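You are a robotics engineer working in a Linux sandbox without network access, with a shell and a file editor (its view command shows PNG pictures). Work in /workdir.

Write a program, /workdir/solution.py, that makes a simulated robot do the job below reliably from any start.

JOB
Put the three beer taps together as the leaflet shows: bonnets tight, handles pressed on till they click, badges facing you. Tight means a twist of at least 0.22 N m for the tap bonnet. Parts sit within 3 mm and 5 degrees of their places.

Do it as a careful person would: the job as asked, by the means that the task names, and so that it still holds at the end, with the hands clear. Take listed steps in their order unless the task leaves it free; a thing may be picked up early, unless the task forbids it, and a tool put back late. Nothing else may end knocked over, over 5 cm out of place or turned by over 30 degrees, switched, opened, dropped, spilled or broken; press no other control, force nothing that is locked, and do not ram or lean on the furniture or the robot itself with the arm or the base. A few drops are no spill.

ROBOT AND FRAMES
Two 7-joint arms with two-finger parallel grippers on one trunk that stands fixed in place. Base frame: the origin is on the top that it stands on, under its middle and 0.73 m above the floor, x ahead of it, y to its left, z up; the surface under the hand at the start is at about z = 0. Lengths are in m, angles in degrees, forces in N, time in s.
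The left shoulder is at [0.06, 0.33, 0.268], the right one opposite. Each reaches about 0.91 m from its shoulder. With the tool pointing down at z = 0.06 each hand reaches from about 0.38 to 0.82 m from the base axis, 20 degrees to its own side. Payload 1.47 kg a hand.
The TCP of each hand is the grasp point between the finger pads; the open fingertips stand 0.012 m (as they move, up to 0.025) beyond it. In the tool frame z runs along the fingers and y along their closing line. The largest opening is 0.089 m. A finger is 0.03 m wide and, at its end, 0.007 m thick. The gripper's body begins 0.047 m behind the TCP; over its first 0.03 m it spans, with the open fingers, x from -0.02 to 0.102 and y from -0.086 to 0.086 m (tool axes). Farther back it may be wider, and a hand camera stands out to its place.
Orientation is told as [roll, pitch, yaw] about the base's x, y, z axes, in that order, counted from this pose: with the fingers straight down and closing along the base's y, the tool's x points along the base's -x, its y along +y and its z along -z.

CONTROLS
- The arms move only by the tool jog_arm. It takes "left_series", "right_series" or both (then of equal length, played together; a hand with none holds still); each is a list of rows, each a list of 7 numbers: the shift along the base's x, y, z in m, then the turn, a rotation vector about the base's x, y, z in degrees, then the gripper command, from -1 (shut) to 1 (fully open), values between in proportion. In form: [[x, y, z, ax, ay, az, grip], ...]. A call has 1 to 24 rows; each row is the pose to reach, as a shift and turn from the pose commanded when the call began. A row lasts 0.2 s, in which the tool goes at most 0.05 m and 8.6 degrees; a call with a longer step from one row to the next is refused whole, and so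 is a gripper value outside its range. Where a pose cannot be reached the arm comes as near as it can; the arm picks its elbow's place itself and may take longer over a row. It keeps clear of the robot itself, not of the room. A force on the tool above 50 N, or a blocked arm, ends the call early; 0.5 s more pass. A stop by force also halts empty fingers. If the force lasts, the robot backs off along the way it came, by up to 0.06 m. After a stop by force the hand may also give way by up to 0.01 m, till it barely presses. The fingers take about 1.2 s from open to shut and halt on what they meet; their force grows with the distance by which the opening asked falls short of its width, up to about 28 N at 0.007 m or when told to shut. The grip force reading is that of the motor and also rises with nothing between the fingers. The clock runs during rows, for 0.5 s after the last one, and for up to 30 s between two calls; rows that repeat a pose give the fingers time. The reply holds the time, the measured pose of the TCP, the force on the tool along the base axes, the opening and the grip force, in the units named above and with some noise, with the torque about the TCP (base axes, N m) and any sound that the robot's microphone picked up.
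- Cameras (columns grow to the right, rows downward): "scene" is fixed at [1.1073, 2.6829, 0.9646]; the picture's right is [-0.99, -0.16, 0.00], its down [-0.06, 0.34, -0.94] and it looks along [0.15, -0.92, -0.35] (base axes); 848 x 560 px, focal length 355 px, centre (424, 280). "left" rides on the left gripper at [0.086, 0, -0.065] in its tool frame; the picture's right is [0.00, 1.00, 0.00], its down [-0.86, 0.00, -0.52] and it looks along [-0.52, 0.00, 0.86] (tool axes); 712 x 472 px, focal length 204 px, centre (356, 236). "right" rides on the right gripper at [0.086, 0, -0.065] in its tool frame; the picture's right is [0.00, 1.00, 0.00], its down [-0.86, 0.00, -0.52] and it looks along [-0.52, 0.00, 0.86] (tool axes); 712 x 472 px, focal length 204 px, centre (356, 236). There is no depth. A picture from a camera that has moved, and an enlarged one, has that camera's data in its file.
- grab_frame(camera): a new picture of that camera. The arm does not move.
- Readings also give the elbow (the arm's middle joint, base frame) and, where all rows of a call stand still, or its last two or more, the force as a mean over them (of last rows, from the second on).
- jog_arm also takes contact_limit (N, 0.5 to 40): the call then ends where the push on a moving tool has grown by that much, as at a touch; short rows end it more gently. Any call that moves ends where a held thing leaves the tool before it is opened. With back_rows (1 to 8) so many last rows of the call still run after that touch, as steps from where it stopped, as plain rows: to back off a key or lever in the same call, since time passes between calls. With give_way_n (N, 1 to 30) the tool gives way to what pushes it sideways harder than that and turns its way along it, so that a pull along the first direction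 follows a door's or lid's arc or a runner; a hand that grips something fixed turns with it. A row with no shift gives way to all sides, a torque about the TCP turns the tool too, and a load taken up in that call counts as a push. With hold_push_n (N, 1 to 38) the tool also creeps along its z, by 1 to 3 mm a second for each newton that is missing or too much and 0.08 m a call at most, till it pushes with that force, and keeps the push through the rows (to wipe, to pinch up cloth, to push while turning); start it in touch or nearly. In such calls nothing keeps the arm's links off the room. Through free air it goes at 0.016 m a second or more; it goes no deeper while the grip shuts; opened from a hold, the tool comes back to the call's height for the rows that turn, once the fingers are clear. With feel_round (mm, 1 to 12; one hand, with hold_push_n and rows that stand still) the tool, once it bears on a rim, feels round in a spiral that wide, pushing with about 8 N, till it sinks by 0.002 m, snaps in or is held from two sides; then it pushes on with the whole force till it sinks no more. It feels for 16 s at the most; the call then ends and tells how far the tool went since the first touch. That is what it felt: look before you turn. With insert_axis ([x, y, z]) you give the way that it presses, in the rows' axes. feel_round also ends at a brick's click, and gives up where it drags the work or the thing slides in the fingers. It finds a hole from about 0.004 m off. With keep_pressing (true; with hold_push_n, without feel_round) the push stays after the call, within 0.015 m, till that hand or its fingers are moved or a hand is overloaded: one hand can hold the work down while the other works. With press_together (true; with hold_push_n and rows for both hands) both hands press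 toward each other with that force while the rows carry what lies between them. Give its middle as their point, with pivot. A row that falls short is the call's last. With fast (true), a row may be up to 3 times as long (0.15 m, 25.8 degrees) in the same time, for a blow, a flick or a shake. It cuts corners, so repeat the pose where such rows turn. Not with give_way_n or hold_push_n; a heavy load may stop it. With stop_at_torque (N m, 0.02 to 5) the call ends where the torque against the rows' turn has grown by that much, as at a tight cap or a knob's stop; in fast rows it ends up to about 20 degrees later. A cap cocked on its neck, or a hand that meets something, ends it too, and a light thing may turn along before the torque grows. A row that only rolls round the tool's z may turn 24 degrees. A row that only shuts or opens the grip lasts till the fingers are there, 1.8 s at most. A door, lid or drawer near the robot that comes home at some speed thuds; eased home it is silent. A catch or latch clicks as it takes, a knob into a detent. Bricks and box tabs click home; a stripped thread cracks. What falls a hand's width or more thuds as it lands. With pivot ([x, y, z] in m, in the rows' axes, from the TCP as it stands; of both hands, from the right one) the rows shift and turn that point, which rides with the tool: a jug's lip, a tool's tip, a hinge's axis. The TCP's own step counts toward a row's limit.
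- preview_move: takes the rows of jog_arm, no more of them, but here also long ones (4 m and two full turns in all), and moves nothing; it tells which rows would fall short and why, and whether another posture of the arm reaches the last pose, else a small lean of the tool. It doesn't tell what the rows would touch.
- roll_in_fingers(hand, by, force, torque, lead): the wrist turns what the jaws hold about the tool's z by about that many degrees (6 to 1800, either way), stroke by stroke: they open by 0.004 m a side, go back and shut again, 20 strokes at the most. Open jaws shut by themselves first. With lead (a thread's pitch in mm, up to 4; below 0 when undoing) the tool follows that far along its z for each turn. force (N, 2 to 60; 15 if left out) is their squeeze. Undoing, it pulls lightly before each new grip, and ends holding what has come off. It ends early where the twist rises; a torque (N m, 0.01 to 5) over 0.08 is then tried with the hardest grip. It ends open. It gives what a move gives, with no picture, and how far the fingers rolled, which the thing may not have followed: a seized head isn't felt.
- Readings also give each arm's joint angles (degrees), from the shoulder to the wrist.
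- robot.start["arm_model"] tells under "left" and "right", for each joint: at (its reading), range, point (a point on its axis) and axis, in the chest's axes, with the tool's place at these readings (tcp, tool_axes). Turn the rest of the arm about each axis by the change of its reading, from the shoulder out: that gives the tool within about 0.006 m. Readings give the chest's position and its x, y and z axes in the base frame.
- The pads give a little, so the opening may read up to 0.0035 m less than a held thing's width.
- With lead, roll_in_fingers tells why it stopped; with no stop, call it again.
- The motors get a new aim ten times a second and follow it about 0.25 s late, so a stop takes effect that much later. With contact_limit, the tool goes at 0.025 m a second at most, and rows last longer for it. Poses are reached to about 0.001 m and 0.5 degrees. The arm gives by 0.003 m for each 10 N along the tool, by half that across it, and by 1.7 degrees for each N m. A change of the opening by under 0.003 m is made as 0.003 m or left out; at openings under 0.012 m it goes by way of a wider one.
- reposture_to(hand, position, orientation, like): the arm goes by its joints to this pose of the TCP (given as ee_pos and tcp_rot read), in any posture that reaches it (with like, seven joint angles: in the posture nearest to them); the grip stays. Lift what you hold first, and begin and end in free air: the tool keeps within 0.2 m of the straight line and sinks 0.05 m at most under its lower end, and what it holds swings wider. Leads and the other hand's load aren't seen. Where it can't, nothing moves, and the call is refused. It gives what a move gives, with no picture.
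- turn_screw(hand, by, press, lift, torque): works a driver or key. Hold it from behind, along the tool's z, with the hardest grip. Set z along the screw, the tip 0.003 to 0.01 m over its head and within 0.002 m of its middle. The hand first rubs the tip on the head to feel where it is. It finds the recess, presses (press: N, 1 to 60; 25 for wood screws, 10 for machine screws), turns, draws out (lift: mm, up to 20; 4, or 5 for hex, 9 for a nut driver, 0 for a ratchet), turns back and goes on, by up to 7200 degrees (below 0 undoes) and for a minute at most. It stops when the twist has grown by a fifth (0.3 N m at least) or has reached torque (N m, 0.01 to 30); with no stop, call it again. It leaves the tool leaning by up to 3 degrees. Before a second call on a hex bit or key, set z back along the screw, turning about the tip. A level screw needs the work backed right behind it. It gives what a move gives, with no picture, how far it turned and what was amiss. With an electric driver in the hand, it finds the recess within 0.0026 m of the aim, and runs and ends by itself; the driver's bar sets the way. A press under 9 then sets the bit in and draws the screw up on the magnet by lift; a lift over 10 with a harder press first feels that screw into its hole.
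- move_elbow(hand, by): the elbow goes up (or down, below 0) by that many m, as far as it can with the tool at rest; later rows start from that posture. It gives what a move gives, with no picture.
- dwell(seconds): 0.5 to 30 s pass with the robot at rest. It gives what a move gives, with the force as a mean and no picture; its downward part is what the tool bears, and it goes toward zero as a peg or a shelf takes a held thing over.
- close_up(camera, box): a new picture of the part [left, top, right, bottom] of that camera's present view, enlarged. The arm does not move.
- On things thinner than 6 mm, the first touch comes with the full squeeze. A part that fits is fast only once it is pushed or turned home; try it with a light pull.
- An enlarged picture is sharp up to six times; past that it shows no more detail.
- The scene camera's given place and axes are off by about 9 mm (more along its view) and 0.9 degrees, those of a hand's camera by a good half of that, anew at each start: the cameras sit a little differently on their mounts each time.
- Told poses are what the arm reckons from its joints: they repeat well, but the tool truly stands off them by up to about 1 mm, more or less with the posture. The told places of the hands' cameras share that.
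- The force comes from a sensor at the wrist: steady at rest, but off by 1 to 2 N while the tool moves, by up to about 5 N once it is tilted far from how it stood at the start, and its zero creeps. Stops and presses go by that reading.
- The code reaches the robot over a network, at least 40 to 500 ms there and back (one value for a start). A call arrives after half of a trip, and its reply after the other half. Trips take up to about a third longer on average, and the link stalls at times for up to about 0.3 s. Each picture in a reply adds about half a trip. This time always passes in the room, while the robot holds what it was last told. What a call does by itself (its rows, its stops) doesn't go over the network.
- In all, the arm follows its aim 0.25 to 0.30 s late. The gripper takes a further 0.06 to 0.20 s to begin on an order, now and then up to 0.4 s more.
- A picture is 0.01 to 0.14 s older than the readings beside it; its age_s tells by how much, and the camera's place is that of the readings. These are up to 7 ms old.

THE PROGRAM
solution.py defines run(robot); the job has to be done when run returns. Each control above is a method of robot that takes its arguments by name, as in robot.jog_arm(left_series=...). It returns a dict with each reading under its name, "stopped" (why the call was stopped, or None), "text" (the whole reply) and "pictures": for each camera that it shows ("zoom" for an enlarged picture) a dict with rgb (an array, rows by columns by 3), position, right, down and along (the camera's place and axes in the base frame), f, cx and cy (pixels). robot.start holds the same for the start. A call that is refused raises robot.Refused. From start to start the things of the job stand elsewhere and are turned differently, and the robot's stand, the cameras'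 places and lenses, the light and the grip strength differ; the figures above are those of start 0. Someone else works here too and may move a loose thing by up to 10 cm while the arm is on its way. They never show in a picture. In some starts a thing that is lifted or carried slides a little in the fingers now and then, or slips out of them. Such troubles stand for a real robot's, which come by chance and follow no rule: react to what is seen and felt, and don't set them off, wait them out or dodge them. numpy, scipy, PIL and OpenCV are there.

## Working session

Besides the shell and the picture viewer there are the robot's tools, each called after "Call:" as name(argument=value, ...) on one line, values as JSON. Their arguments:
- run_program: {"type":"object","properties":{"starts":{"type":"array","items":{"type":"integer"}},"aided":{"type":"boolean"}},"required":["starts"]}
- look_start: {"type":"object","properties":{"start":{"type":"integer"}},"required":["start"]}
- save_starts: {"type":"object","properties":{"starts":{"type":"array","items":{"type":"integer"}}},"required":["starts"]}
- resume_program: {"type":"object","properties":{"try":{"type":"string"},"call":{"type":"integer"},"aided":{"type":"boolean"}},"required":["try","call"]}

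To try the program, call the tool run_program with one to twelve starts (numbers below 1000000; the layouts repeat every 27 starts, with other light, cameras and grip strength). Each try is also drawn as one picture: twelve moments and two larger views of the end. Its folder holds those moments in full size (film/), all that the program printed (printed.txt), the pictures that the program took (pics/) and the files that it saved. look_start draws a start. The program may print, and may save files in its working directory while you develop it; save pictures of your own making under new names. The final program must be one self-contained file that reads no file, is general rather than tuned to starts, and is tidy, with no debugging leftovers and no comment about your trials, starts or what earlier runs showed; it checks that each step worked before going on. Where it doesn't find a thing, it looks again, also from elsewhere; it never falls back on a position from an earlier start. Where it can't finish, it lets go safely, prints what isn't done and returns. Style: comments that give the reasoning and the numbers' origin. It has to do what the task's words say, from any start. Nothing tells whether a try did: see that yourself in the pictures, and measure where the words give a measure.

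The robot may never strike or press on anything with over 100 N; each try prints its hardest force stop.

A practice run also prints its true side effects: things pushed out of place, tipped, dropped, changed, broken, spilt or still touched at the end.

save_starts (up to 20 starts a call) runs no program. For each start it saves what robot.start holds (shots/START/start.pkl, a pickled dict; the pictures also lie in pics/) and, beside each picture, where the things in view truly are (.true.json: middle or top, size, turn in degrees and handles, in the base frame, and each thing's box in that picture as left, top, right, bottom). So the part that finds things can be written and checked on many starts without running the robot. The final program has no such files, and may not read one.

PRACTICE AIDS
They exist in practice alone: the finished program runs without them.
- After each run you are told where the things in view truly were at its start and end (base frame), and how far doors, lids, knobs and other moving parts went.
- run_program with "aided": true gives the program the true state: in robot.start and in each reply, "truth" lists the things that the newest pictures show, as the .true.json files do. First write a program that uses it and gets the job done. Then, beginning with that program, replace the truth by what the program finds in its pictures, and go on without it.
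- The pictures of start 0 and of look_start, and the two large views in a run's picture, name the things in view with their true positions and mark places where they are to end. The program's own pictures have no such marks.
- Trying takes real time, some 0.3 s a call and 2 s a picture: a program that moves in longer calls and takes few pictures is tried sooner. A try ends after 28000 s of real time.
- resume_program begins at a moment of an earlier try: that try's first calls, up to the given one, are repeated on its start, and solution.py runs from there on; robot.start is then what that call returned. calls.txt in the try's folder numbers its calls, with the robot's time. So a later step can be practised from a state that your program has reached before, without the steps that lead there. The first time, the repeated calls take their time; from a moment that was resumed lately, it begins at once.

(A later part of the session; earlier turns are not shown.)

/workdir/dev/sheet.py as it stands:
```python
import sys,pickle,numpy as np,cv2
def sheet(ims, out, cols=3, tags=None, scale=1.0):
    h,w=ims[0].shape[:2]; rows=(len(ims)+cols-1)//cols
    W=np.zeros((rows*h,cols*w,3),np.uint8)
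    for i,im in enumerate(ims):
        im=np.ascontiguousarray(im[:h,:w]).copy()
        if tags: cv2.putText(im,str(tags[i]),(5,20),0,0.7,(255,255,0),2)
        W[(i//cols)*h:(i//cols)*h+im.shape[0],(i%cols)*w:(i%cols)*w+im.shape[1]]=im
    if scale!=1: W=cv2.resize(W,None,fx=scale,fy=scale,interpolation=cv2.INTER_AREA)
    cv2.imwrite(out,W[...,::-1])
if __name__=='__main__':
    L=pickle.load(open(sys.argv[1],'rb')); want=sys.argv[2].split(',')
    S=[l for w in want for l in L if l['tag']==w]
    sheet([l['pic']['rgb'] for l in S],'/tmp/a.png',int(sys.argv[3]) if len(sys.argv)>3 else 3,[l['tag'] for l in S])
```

```bash
cd /workdir/dev; ls -la . src; wc -l src/*.py; cat build.py devtail.py off.py
```

```text
.:
total 48
drwxr-xr-x 3 agent agent 4096 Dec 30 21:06 .
drwxr-xr-x 7 agent agent 4096 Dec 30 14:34 ..
-rw-r--r-- 1 agent agent 2332 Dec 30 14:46 ba.py
-rw-r--r-- 1 agent agent 2372 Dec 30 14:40 base.py
-rw-r--r-- 1 agent agent  422 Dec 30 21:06 build.py
-rw-r--r-- 1 agent agent 1870 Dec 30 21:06 devtail.py
-rw-r--r-- 1 agent agent 4025 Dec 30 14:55 exp.py
-rw-r--r-- 1 agent agent 1289 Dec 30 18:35 off.py
-rw-r--r-- 1 agent agent  804 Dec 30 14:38 sheet.py
drwxr-xr-x 2 agent agent 4096 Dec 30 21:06 src
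-rw-r--r-- 1 agent agent  262 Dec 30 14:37 truth.py
-rw-r--r-- 1 agent agent 3446 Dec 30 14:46 vis.py

src:
total 72
drwxr-xr-x 2 agent agent  4096 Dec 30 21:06 .
drwxr-xr-x 3 agent agent  4096 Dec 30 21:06 ..
-rw-r--r-- 1 agent agent  1461 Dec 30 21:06 0_head.py
-rw-r--r-- 1 agent agent  6502 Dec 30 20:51 1_shapes.py
-rw-r--r-- 1 agent agent  7902 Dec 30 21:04 2_vision.py
-rw-r--r-- 1 agent agent  7921 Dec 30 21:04 3_find.py
-rw-r--r-- 1 agent agent  7224 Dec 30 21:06 4_hand.py
-rw-r--r-- 1 agent agent  4911 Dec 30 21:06 5_space.py
-rw-r--r-- 1 agent agent 17359 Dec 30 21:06 6_job.py
   55 src/0_head.py
  148 src/1_shapes.py
  159 src/2_vision.py
  154 src/3_find.py
  165 src/4_hand.py
   96 src/5_space.py
  347 src/6_job.py
 1124 total
import sys,glob
src=''.join(open(f).read() for f in sorted(glob.glob('/workdir/dev/src/*.py')))
if 'final' in sys.argv:
    src=''.join(l for l in src.splitlines(True) if not l.rstrip().endswith('#dbg'))
else:
    src+=open('/workdir/dev/devtail.py').read()
    for a in sys.argv[1:]: src+=open(a).read()
compile(src,'solution.py','exec'); open('/workdir/solution.py','w').write(src); print(len(src.splitlines()),'lines')

# ---------------- development harness (not part of the final program) ----------------
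import pickle, time as _time, traceback
np.set_printoptions(precision=2, suppress=True, linewidth=250)
_LOG = []
def _things():
    for e in _LOG[::-1]:
        tr = e[2].get('truth')
        if tr: return tr['things'] if isinstance(tr, dict) else tr
    return []
def DEV(job, what, held):
    _LOG.append(('dev', dict(what=what, held=held and (held.kind, held.colour, held.pose.place, held.pose.axes), mount=(job.hand.mount.place, job.hand.mount.axes)), {}))
    if what == 'held':
        c = (job.hand.pose @ held.pose).outer(SHAPES[held.kind].height / 2 * UP)
        for t in _things():
            if held.kind in t['name'] and norm(t['centre'] - c) < 0.03:
                print('     truth-minus-belief', (t['centre'] - c) * 1000, 'tilt', t['tilt'])
    if what == 'trouble':
        job.hand.look(); job.hand.robot.grab_frame(camera='scene')
class _Spy:
    def __init__(s, r): s._r = r; s.start = r.start; s.Refused = r.Refused
    def __getattr__(s, name):
        def call(**kw):
            rep = getattr(s._r, name)(**kw)
            _LOG.append((name, kw, {k: v for k, v in rep.items() if k != 'pictures'}))
            if name == 'jog_arm':
                if 'heard' in rep['text']: print('   HEARD', [l for l in rep['text'].split('\n') if 'heard' in l])
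                if rep['left_elbow'][0] < -0.11: print('   ELBOW', rep['left_elbow'], rep['left_ee_pos'])
                if rep['left_elbow'][0] < -0.16: raise RuntimeError('elbow')
            return rep
        return call
_run = run
def run(robot):
    t = _time.time()
    try: _run(_Spy(robot))
    except Exception: traceback.print_exc(file=__import__('sys').stdout)
    finally:
        pickle.dump(_LOG, open('log.pkl', 'wb'))
        print('real time %.0f' % (_time.time() - t)); print('.' * 1500)
import sys,pickle,glob,json,time,numpy as np,cv2
np.set_printoptions(precision=4,suppress=True,linewidth=170)
for f in sorted(glob.glob('/workdir/dev/src/*.py')): exec(compile(open(f).read(),f,'exec'))
sys.path.insert(0,'/workdir/dev')
from vis import CAL
from sheet import sheet
from truth import truth
def mount(s): c=np.array(CAL[s]); return Pose(c[:3]/1000,turn(c[3:]))
def load(s,run='008'): return {l['tag']:Shot(l['pic'],mount(s)) for l in pickle.load(open(f'/workdir/runs/{run}_start{s}/log.pkl','rb'))}
def overlay(shot,shape,pose,k=1,im=None,col=(0,255,0)):
    im=cv2.resize(shot.rgb,None,fx=k,fy=k,interpolation=cv2.INTER_CUBIC) if im is None else im
    for u in shot.pixels(pose.outer(shape.edges(pose.inner(shot.camera.place))[0])):
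        cv2.circle(im,tuple(int(a) for a in np.round(((u+.5)*k-.5)*16)),10,col,-1,cv2.LINE_AA,4)
    return im
def crop(shot,shape,pose,n=300,half=None):
    P=shot.pixels(pose.outer(shape.edges(pose.inner(shot.camera.place))[0])); c=(P.max(0)+P.min(0))/2; h=half or (P.max(0)-P.min(0)).max()*0.65
    k=n/2/h; M=np.array([[k,0,n/2-k*c[0]],[0,k,n/2-k*c[1]]]); im=cv2.warpAffine(shot.rgb,M,(n,n),flags=cv2.INTER_CUBIC)
    for u in (P-c)*k+n/2: cv2.circle(im,tuple(int(a) for a in np.round(u*16)),10,(0,255,0),-1,cv2.LINE_AA,4)
    return im
```

```bash
cd /workdir/dev; cat src/0_head.py src/1_shapes.py src/2_vision.py
```

```text
import collections
import functools
import itertools

import cv2
import numpy as np
from scipy.optimize import least_squares
from scipy.spatial.transform import Rotation

UP = np.array([0.0, 0.0, 1.0])


def turn(vector):
    """Rotation matrix of a rotation vector in degrees."""
    return Rotation.from_rotvec(np.asarray(vector, float), degrees=True).as_matrix()


def turn_between(start, end):
    """Rotation vector in degrees that takes the axes start to the axes end."""
    return Rotation.from_matrix(end @ start.T).as_rotvec(degrees=True)


def unit(v):
    return v / np.maximum(np.linalg.norm(v, axis=-1, keepdims=True), 1e-12)


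def norm(v):
    return float(np.linalg.norm(v))


class Pose:
    """A place and three axes (the columns of a matrix)."""

    def __init__(self, place, axes=np.eye(3)):
        self.place = np.array(place, float)
        self.axes = np.array(axes, float)

    def outer(self, points):
        return np.asarray(points, float) @ self.axes.T + self.place

    def inner(self, points):
        return (np.asarray(points, float) - self.place) @ self.axes

    def __matmul__(self, other):
        return Pose(self.outer(other.place), self.axes @ other.axes)

    def inverse(self):
        return Pose(self.inner(np.zeros(3)), self.axes.T)

    def shifted(self, shift):
        return Pose(self.place + shift, self.axes)

    def tilt(self):
        return float(np.degrees(np.arccos(np.clip(self.axes[2, 2], -1, 1))))


def circle(radius, height, count):
    """Points and tangents of a circle about z."""
    angle = np.linspace(0, 2 * np.pi, count, endpoint=False)
    cos, sin = np.cos(angle), np.sin(angle)
    return np.c_[radius * cos, radius * sin, np.full(count, height)], np.c_[-sin, cos, 0 * sin]


def line(start, end, count):
    """Points and tangents of a straight edge, without its corners."""
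    start, end = np.array(start, float), np.array(end, float)
    share = np.linspace(0.12, 0.88, count)[:, None]
    return start + share * (end - start), np.tile(unit(end - start), (count, 1))


def joined(curves):
    return np.vstack([c[0] for c in curves]), np.vstack([c[1] for c in curves])


class Turned:
    """A turned part: its outline as (radius, height) and the circles that show as edges."""

    def __init__(self, outline, circles, brims=(), sides=()):
        self.radii, self.heights = np.array(outline, float).T
        self.height, self.radius = self.heights[-1], self.radii.max()
        self.circles = [circle(r, z, int(24 + 2400 * r)) for r, z in circles]
        self.brims = [circle(r, z, int(24 + 2400 * r)) for r, z in brims]
        self.sides = sides

    def contains(self, points):
        radius = np.interp(points[..., 2], self.heights, self.radii, left=0, right=0)
        return np.hypot(points[..., 0], points[..., 1]) < radius - 1e-5

    def surface(self):
        """Points some millimetres apart on the skin, for keeping clear of the part."""
        heights = np.linspace(0, self.height, int(2 + self.height / 0.012))
        return np.vstack([circle(np.interp(z, self.heights, self.radii), z, 10)[0] for z in heights])

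    def box(self):
        return [-self.radius, -self.radius, 0], [self.radius, self.radius, self.height]

    def curves(self, eye):
        curves = list(self.circles)
        for points, tangents in self.brims:
            far = ((eye - points)[:, :2] * points[:, :2]).sum(axis=1) < 0
            curves.append((points[far], tangents[far]))
        away, bearing = np.hypot(eye[0], eye[1]), np.arctan2(eye[1], eye[0])
        for low, high in self.sides:
            # A cone's outline lies where its tangent plane passes through the eye.
            r0, r1 = np.interp([low, high], self.heights, self.radii)
            reach = r0 + (r1 - r0) / (high - low) * (eye[2] - low)
            if abs(reach) < away:
                for angle in bearing + np.array([-1, 1]) * np.arccos(reach / away):
                    out = np.array([np.cos(angle), np.sin(angle), 0])
                    curves.append(line(r0 * out + low * UP, r1 * out + high * UP,
                                       int(4 + 500 * (high - low))))
        return joined(curves)

    def edges(self, eye):
        """Points and tangents of the edges seen from eye, all in the part's own frame."""
        points, tangents = self.curves(eye)
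        steps = np.geomspace(0.0003, 0.1, 40)[:, None]
        sight = points[:, None] + steps * unit(eye - points)[:, None]
        seen = ~self.contains(sight).any(axis=1)
        return points[seen], tangents[seen]


class Badge(Turned):
    """A disc on a flat tab; x is the way that the print faces."""

    def __init__(self):
        self.height, self.radius, self.middle = 0.079, 0.03, 0.049
        rims = [circle(0.0297, x, 64) for x in (-0.0037, 0.0037)]
        self.circles = [(p[:, [2, 0, 1]] + self.middle * UP, t[:, [2, 0, 1]]) for p, t in rims]

    def contains(self, points):
        off_middle = np.hypot(points[..., 1], points[..., 2] - self.middle)
        return (off_middle < 0.0296) & (abs(points[..., 0]) < 0.0036)

    def surface(self):
        return np.vstack([points[::3] for points, _ in self.circles] + [[[0, 0, self.middle]]])

    def box(self):
        return [-0.004, -self.radius, 0], [0.004, self.radius, self.height]

    def curves(self, eye):
        curves = list(self.circles)
        away = np.hypot(eye[1], eye[2] - self.middle)
        bearing = np.arctan2(eye[2] - self.middle, eye[1])
        for angle in bearing + np.array([-1, 1]) * np.arccos(min(1, self.radius / away)):
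            y, z = self.radius * np.cos(angle), self.middle + self.radius * np.sin(angle)
            curves.append(line([-0.003, y, z], [0.003, y, z], 10))
        return joined(curves)


class Socket:
    """The top of a badge's socket: its slot and its outer edge, in the plane z = 0."""

    def __init__(self):
        curves = []
        for x, y in ((0.0037, 0.0107), (0.0075, 0.0157)):
            corners = [(-x, -y, 0), (x, -y, 0), (x, y, 0), (-x, y, 0), (-x, -y, 0)]
            curves += [line(a, b, 12) for a, b in zip(corners, corners[1:])]
        self.curves = joined(curves)

    def edges(self, _eye):
        return self.curves


SHAPES = {
    'piston': Turned([(0.008, 0), (0.008, 0.0294), (0.0045, 0.03), (0.0045, 0.075),
                      (0.0033, 0.077)],
                     circles=[(0.008, 0.0083), (0.008, 0.0199), (0.008, 0.0223), (0.0033, 0.077)],
                     brims=[(0.0081, 0.0294)], sides=[(0.01, 0.0294), (0.034, 0.075)]),
    'seal': Turned([(0.0109, 0), (0.0109, 0.0085), (0.0104, 0.009)],
                   circles=[(0.011, 0.0004), (0.005, 0.009)], brims=[(0.0109, 0.0085)],
                   sides=[(0, 0.0085)]),
    'bonnet': Turned([(0.0174, 0), (0.0174, 0.0204), (0.0168, 0.021)],
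                     circles=[(0.0174, 0.0204), (0.0053, 0.021)]),
    'collar': Turned([(0.01, 0), (0.01, 0.0113), (0.0093, 0.012)],
                     circles=[(0.01, 0.0005), (0.005, 0.012)], brims=[(0.01, 0.0113)],
                     sides=[(0, 0.0113)]),
    'handle': Turned([(0.0087, 0), (0.0089, 0.021), (0.0101, 0.04), (0.0118, 0.06),
                      (0.0125, 0.075), (0.0123, 0.079), (0.009, 0.082)],
                     circles=[(0.0087, 0)], brims=[(0.0123, 0.079)],
                     sides=[(0, 0.021), (0.021, 0.04), (0.04, 0.06), (0.06, 0.075)]),
    'badge': Badge(),
    'stem': Turned([(0.0045, -0.022), (0.0045, -0.002), (0.0033, 0)], circles=[(0.0033, 0)],
                   sides=[(-0.012, -0.002)]),
    'rim': Turned([(0.0134, -0.001), (0.0134, 0)], circles=[(0.0134, 0), (0.0084, 0)]),
    'socket': Socket(),
}


BOARD = 0.008
RIM = 0.106
PITCH = 0.09
SOCKET_BACK, SOCKET_TOP = 0.07, 0.117
COLOURS = ('teal', 'orange', 'purple')


class Part:
    def __init__(self, kind, colour, pose):
        self.kind, self.colour, self.pose = kind, colour, pose

    def surface(self):
        return self.pose.outer(SHAPES[self.kind].surface())


class Shot:
    """One picture of the hand camera, with the camera's pose corrected for its mount."""

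    def __init__(self, picture, mount, fingers=()):
        self.rgb = np.ascontiguousarray(picture['rgb'])
        # The square root evens out the contrast of edges in light and in shade.
        self.soft = cv2.GaussianBlur(16 * np.sqrt(self.rgb.astype(np.float32) + 4), (0, 0), 0.7)
        self.f = picture['f']
        self.centre = np.array([picture['cx'], picture['cy']]) - 0.5
        self.size = np.array(self.rgb.shape[1::-1])
        axes = np.array([picture['right'], picture['down'], picture['along']], float).T
        self.told = Pose(picture['position'], Rotation.from_matrix(axes).as_matrix())
        self.fingers = fingers
        self.correct(mount)

    def correct(self, mount):
        self.camera = self.told @ mount
        self.hidden = np.zeros(self.rgb.shape[:2], np.uint8)
        for corners in self.fingers:
            outline = np.clip(self.pixels(corners), -2e4, 2e4).astype(np.int32)
            cv2.fillConvexPoly(self.hidden, cv2.convexHull(outline), 1)

    def pixels(self, points):
        inner = self.camera.inner(points)
        return self.centre + self.f * inner[..., :2] / np.maximum(inner[..., 2:], 1e-3)

    def rays(self, pixels):
        flat = (np.asarray(pixels, float) - self.centre) / self.f
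        return unit(np.concatenate([flat, np.ones_like(flat[..., :1])], -1)) @ self.camera.axes.T

    def shows(self, pixels, margin=3):
        inside = ((pixels > margin) & (pixels < self.size - 1 - margin)).all(axis=-1)
        return inside & (self.sample(self.hidden, pixels) == 0)

    @staticmethod
    def sample(image, pixels):
        pixels = np.atleast_2d(pixels).astype(np.float32)
        if pixels.ndim == 2:
            return Shot.sample(image, pixels[None])[0]
        return cv2.remap(image, pixels[..., 0], pixels[..., 1], cv2.INTER_LINEAR,
                         borderMode=cv2.BORDER_REPLICATE)


def find_mount(shots):
    """The camera's true pose in its told frame, and the number of matches that agree."""
    sift = cv2.SIFT_create(3000, contrastThreshold=0.015, enable_precise_upscale=True)
    marks = []
    for shot in shots:
        keys, looks = sift.detectAndCompute(cv2.cvtColor(shot.rgb, cv2.COLOR_RGB2GRAY), None)
        flat = (np.array([key.pt for key in keys]) - shot.centre) / shot.f
        marks.append((unit(np.c_[flat, np.ones(len(flat))]), looks))
    pairs = []
    for i, j in itertools.combinations(range(len(shots)), 2):
        if norm(shots[i].told.place - shots[j].told.place) > 0.03:
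            for best, second in cv2.BFMatcher().knnMatch(marks[i][1], marks[j][1], k=2):
                if best.distance < 0.72 * second.distance:
                    pairs.append([i, j, *marks[i][0][best.queryIdx], *marks[j][0][best.trainIdx]])
    pairs = np.array(pairs)
    first, second = pairs[:, :2].astype(int).T
    told_axes = np.array([shot.told.axes for shot in shots])
    told_eyes = np.array([shot.told.place for shot in shots])
    focal = np.array([shot.f for shot in shots])
    to_pixels = 1.4 / np.hypot(1 / focal[first], 1 / focal[second])

    def misses(x):
        axes, eyes = told_axes @ turn(x[3:]), told_eyes + told_axes @ x[:3] / 1000
        a = np.einsum('nij,nj->ni', axes[first], pairs[:, 2:5])
        b = np.einsum('nij,nj->ni', axes[second], pairs[:, 5:8])
        base = unit(eyes[second] - eyes[first])
        spread = (np.cross(base, a) ** 2 + np.cross(base, b) ** 2).sum(axis=1)
        return to_pixels * (np.cross(a, b) * base).sum(axis=1) / np.sqrt(spread)

    x = np.zeros(6)
    for scale in (4, 2, 1, 0.5):
        x = least_squares(misses, x, loss='cauchy', f_scale=scale).x
    return Pose(x[:3] / 1000, turn(x[3:])), int((abs(misses(x)) < 1).sum())


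def level_grid(middle, half, height, step):
    """Points of a level grid, rows along x and columns along y."""
    xs, ys = (m + np.arange(-h, h + step / 2, step) for m, h in zip(middle, half))
    return np.stack(np.broadcast_arrays(xs[:, None], ys[None], height), -1)


def ring_scores(shots, grid, radii):
    """For each point of a level grid, how well circles of these radii about it show."""
    step = grid[1, 0, 0] - grid[0, 0, 0]
    reach = int(max(radii) / step) + 2
    x, y = np.mgrid[-reach:reach + 1, -reach:reach + 1]
    weight = sum(np.exp(-((np.hypot(x, y) - r / step) / 0.9) ** 2) / np.sqrt(r) for r in radii)
    weight, angle = weight / weight.sum(), 2 * np.arctan2(y, x)
    total, count = 0.0, 0.0
    for shot in shots:
        pixels = shot.pixels(grid)
        flat = cv2.GaussianBlur(shot.sample(shot.soft, pixels), (0, 0), 0.6)
        gx, gy = cv2.Sobel(flat, -1, 0, 1) / 8, cv2.Sobel(flat, -1, 1, 0) / 8
        xx, yy, xy = (gx * gx).sum(-1), (gy * gy).sum(-1), (gx * gy).sum(-1)
        strength = xx + yy + 6.0 ** 2
        score = (cv2.filter2D((xx - yy) / strength, -1, weight * np.cos(angle))
                 + cv2.filter2D(2 * xy / strength, -1, weight * np.sin(angle)))
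        sharp = shot.f / np.linalg.norm(grid - shot.camera.place, axis=-1)
        vote = shot.shows(pixels, 10) * np.minimum(1, sharp / 1200) ** 2
        total, count = total + vote * score, count + vote
    return total / (count + 0.2)


def peaks(grid, scores, apart, most):
    """The best points of a grid with their scores, no two nearer than apart."""
    scores, found = scores.copy(), []
    for _ in range(most):
        at = np.unravel_index(scores.argmax(), scores.shape)
        found.append((grid[at], float(scores[at])))
        scores[np.linalg.norm(grid - grid[at], axis=-1) < apart] = -np.inf
    return found


def fit_edges(shots, shape, posed, spread, reaches=(0.002, 0.0012, 0.0007, 0.0005)):
    """Fit a shape to the edges in the pictures."""
    spread = np.array(spread, float)
    x, support = np.zeros(len(spread)), 0.0
    for reach in reaches:
        pose, found, total = posed(x * spread), [], 0
        for shot in shots:
            points, tangents = shape.edges(pose.inner(shot.camera.place))
            pixels = shot.pixels(pose.outer(points))
            along = unit(shot.pixels(pose.outer(points + 1e-4 * tangents)) - pixels)
            normals = along[:, ::-1] * [-1, 1]
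            span = max(1.5, reach * shot.f / norm(pose.place - shot.camera.place))
            offsets = np.arange(-np.ceil(span) - 1, np.ceil(span) + 1.1, 0.5)
            across = pixels[:, None] + offsets[:, None] * normals[:, None]
            profile = sum(shot.sample(shot.soft, across + k * along[:, None])
                          for k in (-1, 0, 1)) / 3
            slope = np.linalg.norm(profile[:, 2:] - profile[:, :-2], axis=2)
            left, mid, right = slope[:, :-2], slope[:, 1:-1], slope[:, 2:]
            offsets = offsets[2:-2]
            merit = np.sqrt(mid) * np.exp(-0.5 * (offsets / span) ** 2) * (mid >= left) * (mid > right)
            best = np.arange(len(merit)), merit.argmax(axis=1)
            bend = np.minimum(left[best] - 2 * mid[best] + right[best], -1e-6)
            offset = offsets[best[1]] + 0.25 * (left[best] - right[best]) / bend
            shown = shot.shows(pixels, 6)
            good = shown & (merit[best] > 2)
            total += shown.sum()
            edge = pixels + offset[:, None] * normals
            found.append((shot, points[good], edge[good], normals[good], span / 4))

        def misses(x):
            pose = posed(x * spread)
            return np.concatenate([((shot.pixels(pose.outer(points)) - edge) * normals).sum(1) / scale
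                                   for shot, points, edge, normals, scale in found])

        def softened(x):
            miss = misses(x)
            return np.r_[np.sign(miss) * np.sqrt(np.log1p(miss ** 2)), x]

        x = least_squares(softened, x, max_nfev=12).x
        support = (abs(misses(x)) < 1.5).sum() / max(total, 1)
    return posed(x * spread), float(support)
```

```bash
cd /workdir/dev; cat src/3_find.py src/4_hand.py
```

```text
# Middle hue and half width in degrees, and the saturation from which the colour counts.
HUES = {'teal': (170, 30, 0.2), 'orange': (24, 17, 0.36), 'purple': (292, 30, 0.25),
        'red': (4, 11, 0.5), 'brass': (39, 12, 0.48)}


def tint(rgb, colour):
    """How much of this colour each pixel has, from 0 to 1."""
    hsv = cv2.cvtColor(rgb.reshape(1, -1, 3).astype(np.float32) / 255, cv2.COLOR_RGB2HSV)
    hue, saturation, value = np.moveaxis(hsv.reshape(rgb.shape), -1, 0)
    if colour == 'grey':
        return np.clip((0.35 - saturation) / 0.1, 0, 1)
    middle, width, least = HUES[colour]
    off = abs((hue - middle + 180) % 360 - 180) / width
    return (np.clip(3 * (1 - off), 0, 1) * np.clip((saturation - least) / 0.12, 0, 1)
            * np.clip(saturation * value / (0.4 if colour == 'orange' else 0.12), 0, 1) ** 2)


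def filled(shots, colour, points):
    """How surely each point lies inside a thing of this colour: all views must agree."""
    total, count = 0.0, 0.0
    for shot in shots:
        pixels = shot.pixels(points)
        shown = shot.shows(pixels)
        total = total + shown * np.log(0.1 + 0.9 * tint(shot.sample(shot.rgb, pixels), colour))
        count = count + shown
    return (count >= 2) * np.maximum(np.exp(total / np.maximum(count, 1)) - 0.1, 0) / 0.9


def contrast(image, inside, around):
    """Mean of an image under one mask less its mean under another, at every point."""
    kernel = inside / inside.sum() - around / around.sum()
    return cv2.filter2D(image.astype(np.float32), -1, kernel)


RINGS = {'seal': ('red', 0.005), 'collar': ('brass', 0.005), 'bonnet': ('grey', 0.0053)}


def standing(shots, kind, colour, middle, half, floor):
    """Likely poses of upright parts of a kind on a level surface, with their scores."""
    shape = SHAPES[kind]
    if kind in RINGS:
        colour, hole = RINGS[kind]
        grid = level_grid(middle, half, floor + shape.height, 0.001)
        face = circle((hole + shape.radius) / 2, 0, 16)[0]
        return [(Pose(top - shape.height * UP), score * filled(shots, colour, top + face).mean() ** 0.5)
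                for top, score in peaks(grid, ring_scores(shots, grid, (hole, shape.radius)), 0.02, 10)]
    if kind == 'piston':
        grid = level_grid(middle, half, floor, 0.001)
        scores = (ring_scores(shots, grid + 0.077 * UP, (0.0035,))
                  + ring_scores(shots, grid + 0.0295 * UP, (0.008,))) / 2
        return [(Pose(foot), score) for foot, score in peaks(grid, scores, 0.01, 12)]
    grid = level_grid(middle, half, floor, 0.002)
    x, y = np.mgrid[-24:25, -24:25] * 0.002
    waist, top = (filled(shots, colour, grid + z * UP) for z in (0.049, 0.074))
    if kind == 'handle':
        r = np.hypot(x, y)
        scores = (contrast(waist, r < 0.009, (r > 0.016) & (r < 0.028))
                  + contrast(top, r < 0.011, (r > 0.014) & (r < 0.022))) / 2
        return [(Pose(foot), score) for foot, score in peaks(grid, scores, 0.05, 2)]
    found = []
    for yaw in range(-90, 90, 4):
        axes = turn(yaw * UP)
        deep, wide = (abs(x * axes[0, k] + y * axes[1, k]) for k in (0, 1))
        scores = sum(contrast(cut, (deep < 0.004) & (wide < w),
                              (deep < 0.014) & (wide < w + 0.012) & ((deep > 0.007) | (wide > w + 0.003)))
                     for cut, w in ((waist, 0.028), (top, 0.015))) / 2
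        found += [(Pose(foot, axes), score) for foot, score in peaks(grid, scores, 0.05, 2)]
    found.sort(key=lambda f: -f[1])
    return found[:1] + [f for f in found if norm(f[0].place - found[0][0].place) > 0.05][:1]


def refined(shots, kind, pose, coarse=True):
    """An upright part's pose fitted to its edges, and the share of them that is there."""
    reaches = (0.004, 0.002, 0.0012, 0.0007) if coarse else (0.0015, 0.001, 0.0007)
    return fit_edges(shots, SHAPES[kind],
                     lambda x: Pose(pose.place + x[:3], turn(x[3] * UP) @ pose.axes),
                     [0.003, 0.003, 0.003, 4], reaches)


# Least score of a likely place, and least share of the edges, for a part to count as found.
LEAST_SCORE = {'piston': 0.12, 'seal': 0.2, 'collar': 0.2, 'bonnet': 0.3, 'handle': 0.2,
               'badge': 0.2}
LEAST_SUPPORT = 0.38


def find_parts(shots, kind, colour, middle, half, floors=(BOARD,)):
    """The upright parts of a kind in an area, the surest first."""
    found = []
    for floor in floors:
        for pose, score in standing(shots, kind, colour, middle, half, floor):
            if score > LEAST_SCORE[kind]:
                pose, support = refined(shots, kind, pose, coarse=colour is not None)
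                if support > LEAST_SUPPORT and abs(pose.place[2] - floor) < 0.005:
                    found.append((support * score, pose))
    parts = []
    for _, pose in sorted(found, key=lambda f: -f[0]):
        if all(norm(pose.place - part.pose.place) > 0.012 for part in parts):
            parts.append(Part(kind, colour, pose))
    return parts[:1 if colour else 3]


def find_font(shots, middle, half):
    """The font's pose, from three rims in a row with sockets behind them, or None."""
    grid = level_grid(middle, half, RIM, 0.001)
    rims = [p for p, score in peaks(grid, ring_scores(shots, grid, (0.0137, 0.0084)), 0.03, 6)
            if score > 0.25]
    options = []
    for left, centre, right in itertools.permutations(rims, 3):
        if abs(norm(right - left) - 2 * PITCH) < 0.004 and norm(left + right - 2 * centre) < 0.005:
            across = unit(right - left)
            font = Pose((left + centre + right) / 3 - RIM * UP, np.c_[np.cross(across, UP), across, UP])
            sockets = [Pose(font.outer([-SOCKET_BACK, k * PITCH, SOCKET_TOP]), font.axes) for k in (-1, 0, 1)]
            options.append((sum(refined(shots, 'socket', s, False)[1] for s in sockets), font))
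    return max(options, key=lambda o: o[0])[1] if options else None


def read_colours(shot, font):
    """The taps' colours from left to right as the leaflet's drawings show them, or None."""
    # The leaflet lies in shade, so ink is judged against the paper and at an even brightness.
    soft = cv2.GaussianBlur(shot.rgb.astype(np.float32), (0, 0), 0.8)
    height, width = soft.shape[:2]
    ink = soft / np.percentile(soft[height // 3:, width // 4:-width // 4], 70, axis=(0, 1))
    light = ink.max(axis=2)
    even = 200 * ink / (light[..., None] + 0.05)
    blobs = {}
    for colour in COLOURS:
        mask = (tint(even, colour) > 0.5) & (light > 0.12)
        _, _, stats, centres = cv2.connectedComponentsWithStats(mask.astype(np.uint8))
        blobs[colour] = [(c, area) for c, area in zip(centres[1:], stats[1:, 4]) if 15 < area < 4000]
    rightward = unit(np.diff(shot.pixels(font.outer([[-0.15, -0.1, 0.05], [-0.15, 0.1, 0.05]])), axis=0))[0]
    votes = {}
    for order in itertools.permutations(COLOURS):
        for trio in itertools.product(*(blobs[colour] for colour in order)):
            (a, b, c), areas = zip(*trio)
            span = norm(c - a)
            if (max(areas) < 2 * min(areas) and span < 12 * np.sqrt(min(areas))
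                    and (c - a) @ rightward > 0.8 * span and norm(a + c - 2 * b) < 0.2 * span
                    and (shot.rays(b) @ font.axes)[0] < 0):
                votes[order] = votes.get(order, 0) + min(areas)
    return max(votes, key=votes.get) if votes else None


def print_strength(shot, pose):
    """How much lighter the printed ring on a badge's front is than the ground beside it."""
    rings = [circle(r, 0.004, 60)[0][:, [2, 0, 1]] + SHAPES['badge'].middle * UP
             for r in np.arange(0.023, 0.0286, 0.0003)]
    pixels = shot.pixels(pose.outer(rings))
    light = shot.sample(shot.rgb, pixels).min(axis=2).astype(float)[:, shot.shows(pixels).all(axis=0)]
    if light.shape[1] < 15:
        return 0.0
    ridge = light[4:-4] - np.maximum(light[:-8], light[8:])
    return float(np.median(ridge.max(axis=0)))


SHOULDER = np.array([0.06, 0.33, 0.268])
FULL_OPENING = 0.0889
FINGERS_DOWN = np.diag([-1.0, 1.0, -1.0])
ELBOW_LIMIT = -0.095


class Trouble(Exception):
    """A step did not work; it may be tried again."""


class Stance(Pose):
    """A pose of the tool: turned by yaw, with the wrist leant to the camera's side by lean."""

    def __init__(self, place, yaw, lean=0.0):
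        super().__init__(place, turn(yaw * UP) @ turn([0, -lean, 0]) @ FINGERS_DOWN)
        self.yaw, self.lean = float(yaw), float(lean)

    def shifted(self, shift):
        return Stance(self.place + shift, self.yaw, self.lean)

    def path_to(self, goal, step, degrees):
        swing = np.hypot(goal.yaw - self.yaw, goal.lean - self.lean)
        count = int(np.ceil(max(norm(goal.place - self.place) / step, swing / degrees, 1e-6)))
        start, end = ([*s.place, s.yaw, s.lean] for s in (self, goal))
        return [Stance(v[:3], *v[3:]) for v in np.linspace(start, end, count + 1)[1:]]


def outward(place):
    """The yaw at which the camera is on the side away from the shoulder."""
    return float(np.degrees(np.arctan2(place[1] - SHOULDER[1], place[0] - SHOULDER[0]))) - 180


def comfortable(stance):
    """Whether the arm holds this stance with its elbow off the wall and its wrist in range."""
    flange = stance.place - 0.247 * stance.axes[:, 2] - SHOULDER
    out = flange * [1, 1, 0]
    wrist = flange - 0.076 * unit(out - stance.axes[:, 2] * (out @ stance.axes[:, 2]))
    level, reach = np.hypot(wrist[0], wrist[1]), norm(wrist)
    if not (0.13 < reach < 0.62 and norm(out) > 0.17):
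        return False
    upper, lower = 0.298, 0.351
    rise = np.arctan2(wrist[2], level) + np.arccos((upper**2 + reach**2 - lower**2) / (2 * upper * reach))
    elbow_x = SHOULDER[0] + upper * np.cos(rise) * wrist[0] / level
    return elbow_x > ELBOW_LIMIT and abs(stance.yaw - outward(flange + SHOULDER)) < 150


def fingertip(opening):
    """How far the fingertips stand beyond the TCP: they swing on links 0.055 m long."""
    return np.sqrt(0.055**2 - (opening / 2 - 0.009) ** 2) - 0.03


def hand_boxes(opening):
    """Boxes (low corner, high corner) round the hand in the tool frame; the fingers first."""
    tip, half = fingertip(opening), opening / 2
    finger = [((-0.015, half, tip - 0.012), (0.015, half + 0.008, tip)),
              ((-0.015, half, tip - 0.047), (0.015, half + 0.014, tip - 0.012)),
              ((-0.012, half, tip - 0.058), (0.012, half + 0.025, tip - 0.04))]
    other = [((a[0], -b[1], a[2]), (b[0], -a[1], b[2])) for a, b in finger]
    links = 0.056 + 0.35 * opening
    return np.array(finger + other + [
        ((-0.012, -links, -0.08), (0.012, links, max(tip - 0.07, -0.047) - 0.003)),
        ((-0.02, -0.052, -0.077), (0.02, 0.052, -0.047)),
        ((-0.055, -0.055, -0.25), (0.045, 0.055, -0.077)),
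        ((0.04, -0.018, -0.12), (0.11, 0.018, -0.056))])


def corners(box):
    return np.array(list(itertools.product(*zip(*box))))


def gap(points, boxes):
    """The least distance of any of the points from any of the boxes."""
    boxes = np.asarray(boxes, float)
    outside = np.maximum(boxes[:, None, 0] - points, points - boxes[:, None, 1])
    return float(np.sqrt((np.maximum(outside, 0) ** 2).sum(axis=2).min(initial=1.0)))


class Hand:
    """The left arm with its gripper and camera."""

    def __init__(self, robot):
        self.robot = robot
        self.mount = Pose(np.zeros(3))
        self.take(robot.start)
        self.opening = self.width
        yaw = robot.start['left_tcp_rot'][2]
        self.stance = Stance(self.pose.place, yaw - 360 * (yaw > 45))
        self.aim = self.pose
        first = Shot(robot.start['pictures']['left'], self.mount)
        self.camera = self.pose.inverse() @ first.told
        self.f, self.size = first.f, first.size

    def take(self, reply):
        self.reply = reply
        axes = Rotation.from_euler('xyz', reply['left_tcp_rot'], degrees=True).as_matrix()
        self.pose = Pose(reply['left_ee_pos'], axes @ FINGERS_DOWN)
        self.force = np.array(reply['left_force'])
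        self.width = reply['left_width']

    def jog(self, stances, **options):
        """Go through these stances; returns why the move was stopped, or None."""
        grip = float(np.clip(2 * self.opening / FULL_OPENING - 1, -1, 1))
        rows = [[*map(float, s.place - self.aim.place), *map(float, turn_between(self.aim.axes, s.axes)),
                 grip] for s in stances]
        self.take(self.robot.jog_arm(left_series=rows, **options))
        stopped = self.reply['stopped']
        if stopped or 'hold_push_n' in options:
            start = min([self.stance] + stances, key=lambda s: norm(turn_between(s.axes, self.pose.axes)))
            yaw = start.yaw + turn_between(start.axes, self.pose.axes)[2]
            self.stance = Stance(self.pose.place, yaw, start.lean)
            self.aim = self.pose
        else:
            self.aim = self.stance = stances[-1]
        return stopped

    def move(self, goal, step=0.035, **options):
        """Go straight to a stance; returns why the move was stopped, or None."""
        path = self.stance.path_to(goal, step, 7.5)
        for k in range(0, len(path), 20):
            rows = path[k:k + 20]
            stopped = self.jog(rows + rows[-1:], **options)
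            if stopped:
                return stopped
        return None

    def go(self, goal, step=0.035):
        """Go straight to a stance through free air."""
        stopped = self.move(goal, step)
        if stopped or norm(self.pose.place - goal.place) > 0.008:
            self.aim = self.pose
            raise Trouble(f'the arm did not get to its goal ({stopped})')
        miss = turn_between(self.aim.axes, self.pose.axes)
        self.aim = Pose(self.aim.place + 0.5 * (self.pose.place - self.aim.place),
                        turn(0.5 * miss) @ self.aim.axes)

    def settle(self, goal):
        """Go to a stance, to within 0.3 mm sideways."""
        for _ in range(4):
            self.go(goal)
            if norm((self.pose.place - goal.place) * [1, 1, 0.4]) < 0.0003:
                return

    def reaches(self, stances):
        rows = [[*map(float, s.place - self.aim.place), *map(float, turn_between(self.aim.axes, s.axes)), 0.0]
                for s in stances]
        return 'fall short' not in self.robot.preview_move(left_series=rows)['text']

    def grip(self, opening):
        self.opening = opening
        self.jog([self.stance] * 2)

    def look(self, at=None, zoom=1.0):
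        """A picture, enlarged round a point if one is given."""
        if at is None:
            picture = self.robot.grab_frame(camera='left')['pictures']['left']
        else:
            inner = (self.pose @ self.camera @ self.mount).inner(at)
            half = self.size / 2 / zoom
            middle = np.clip(self.size / 2 + self.f * inner[:2] / inner[2], half, self.size - half)
            box = [int(round(v)) for v in (*(middle - half), *(middle + half))]
            picture = self.robot.close_up(camera='left', box=box)['pictures']['zoom']
        fingers = [self.pose.outer(corners(box)) for box in hand_boxes(self.width)[:6]]
        return Shot(picture, self.mount, fingers)
```

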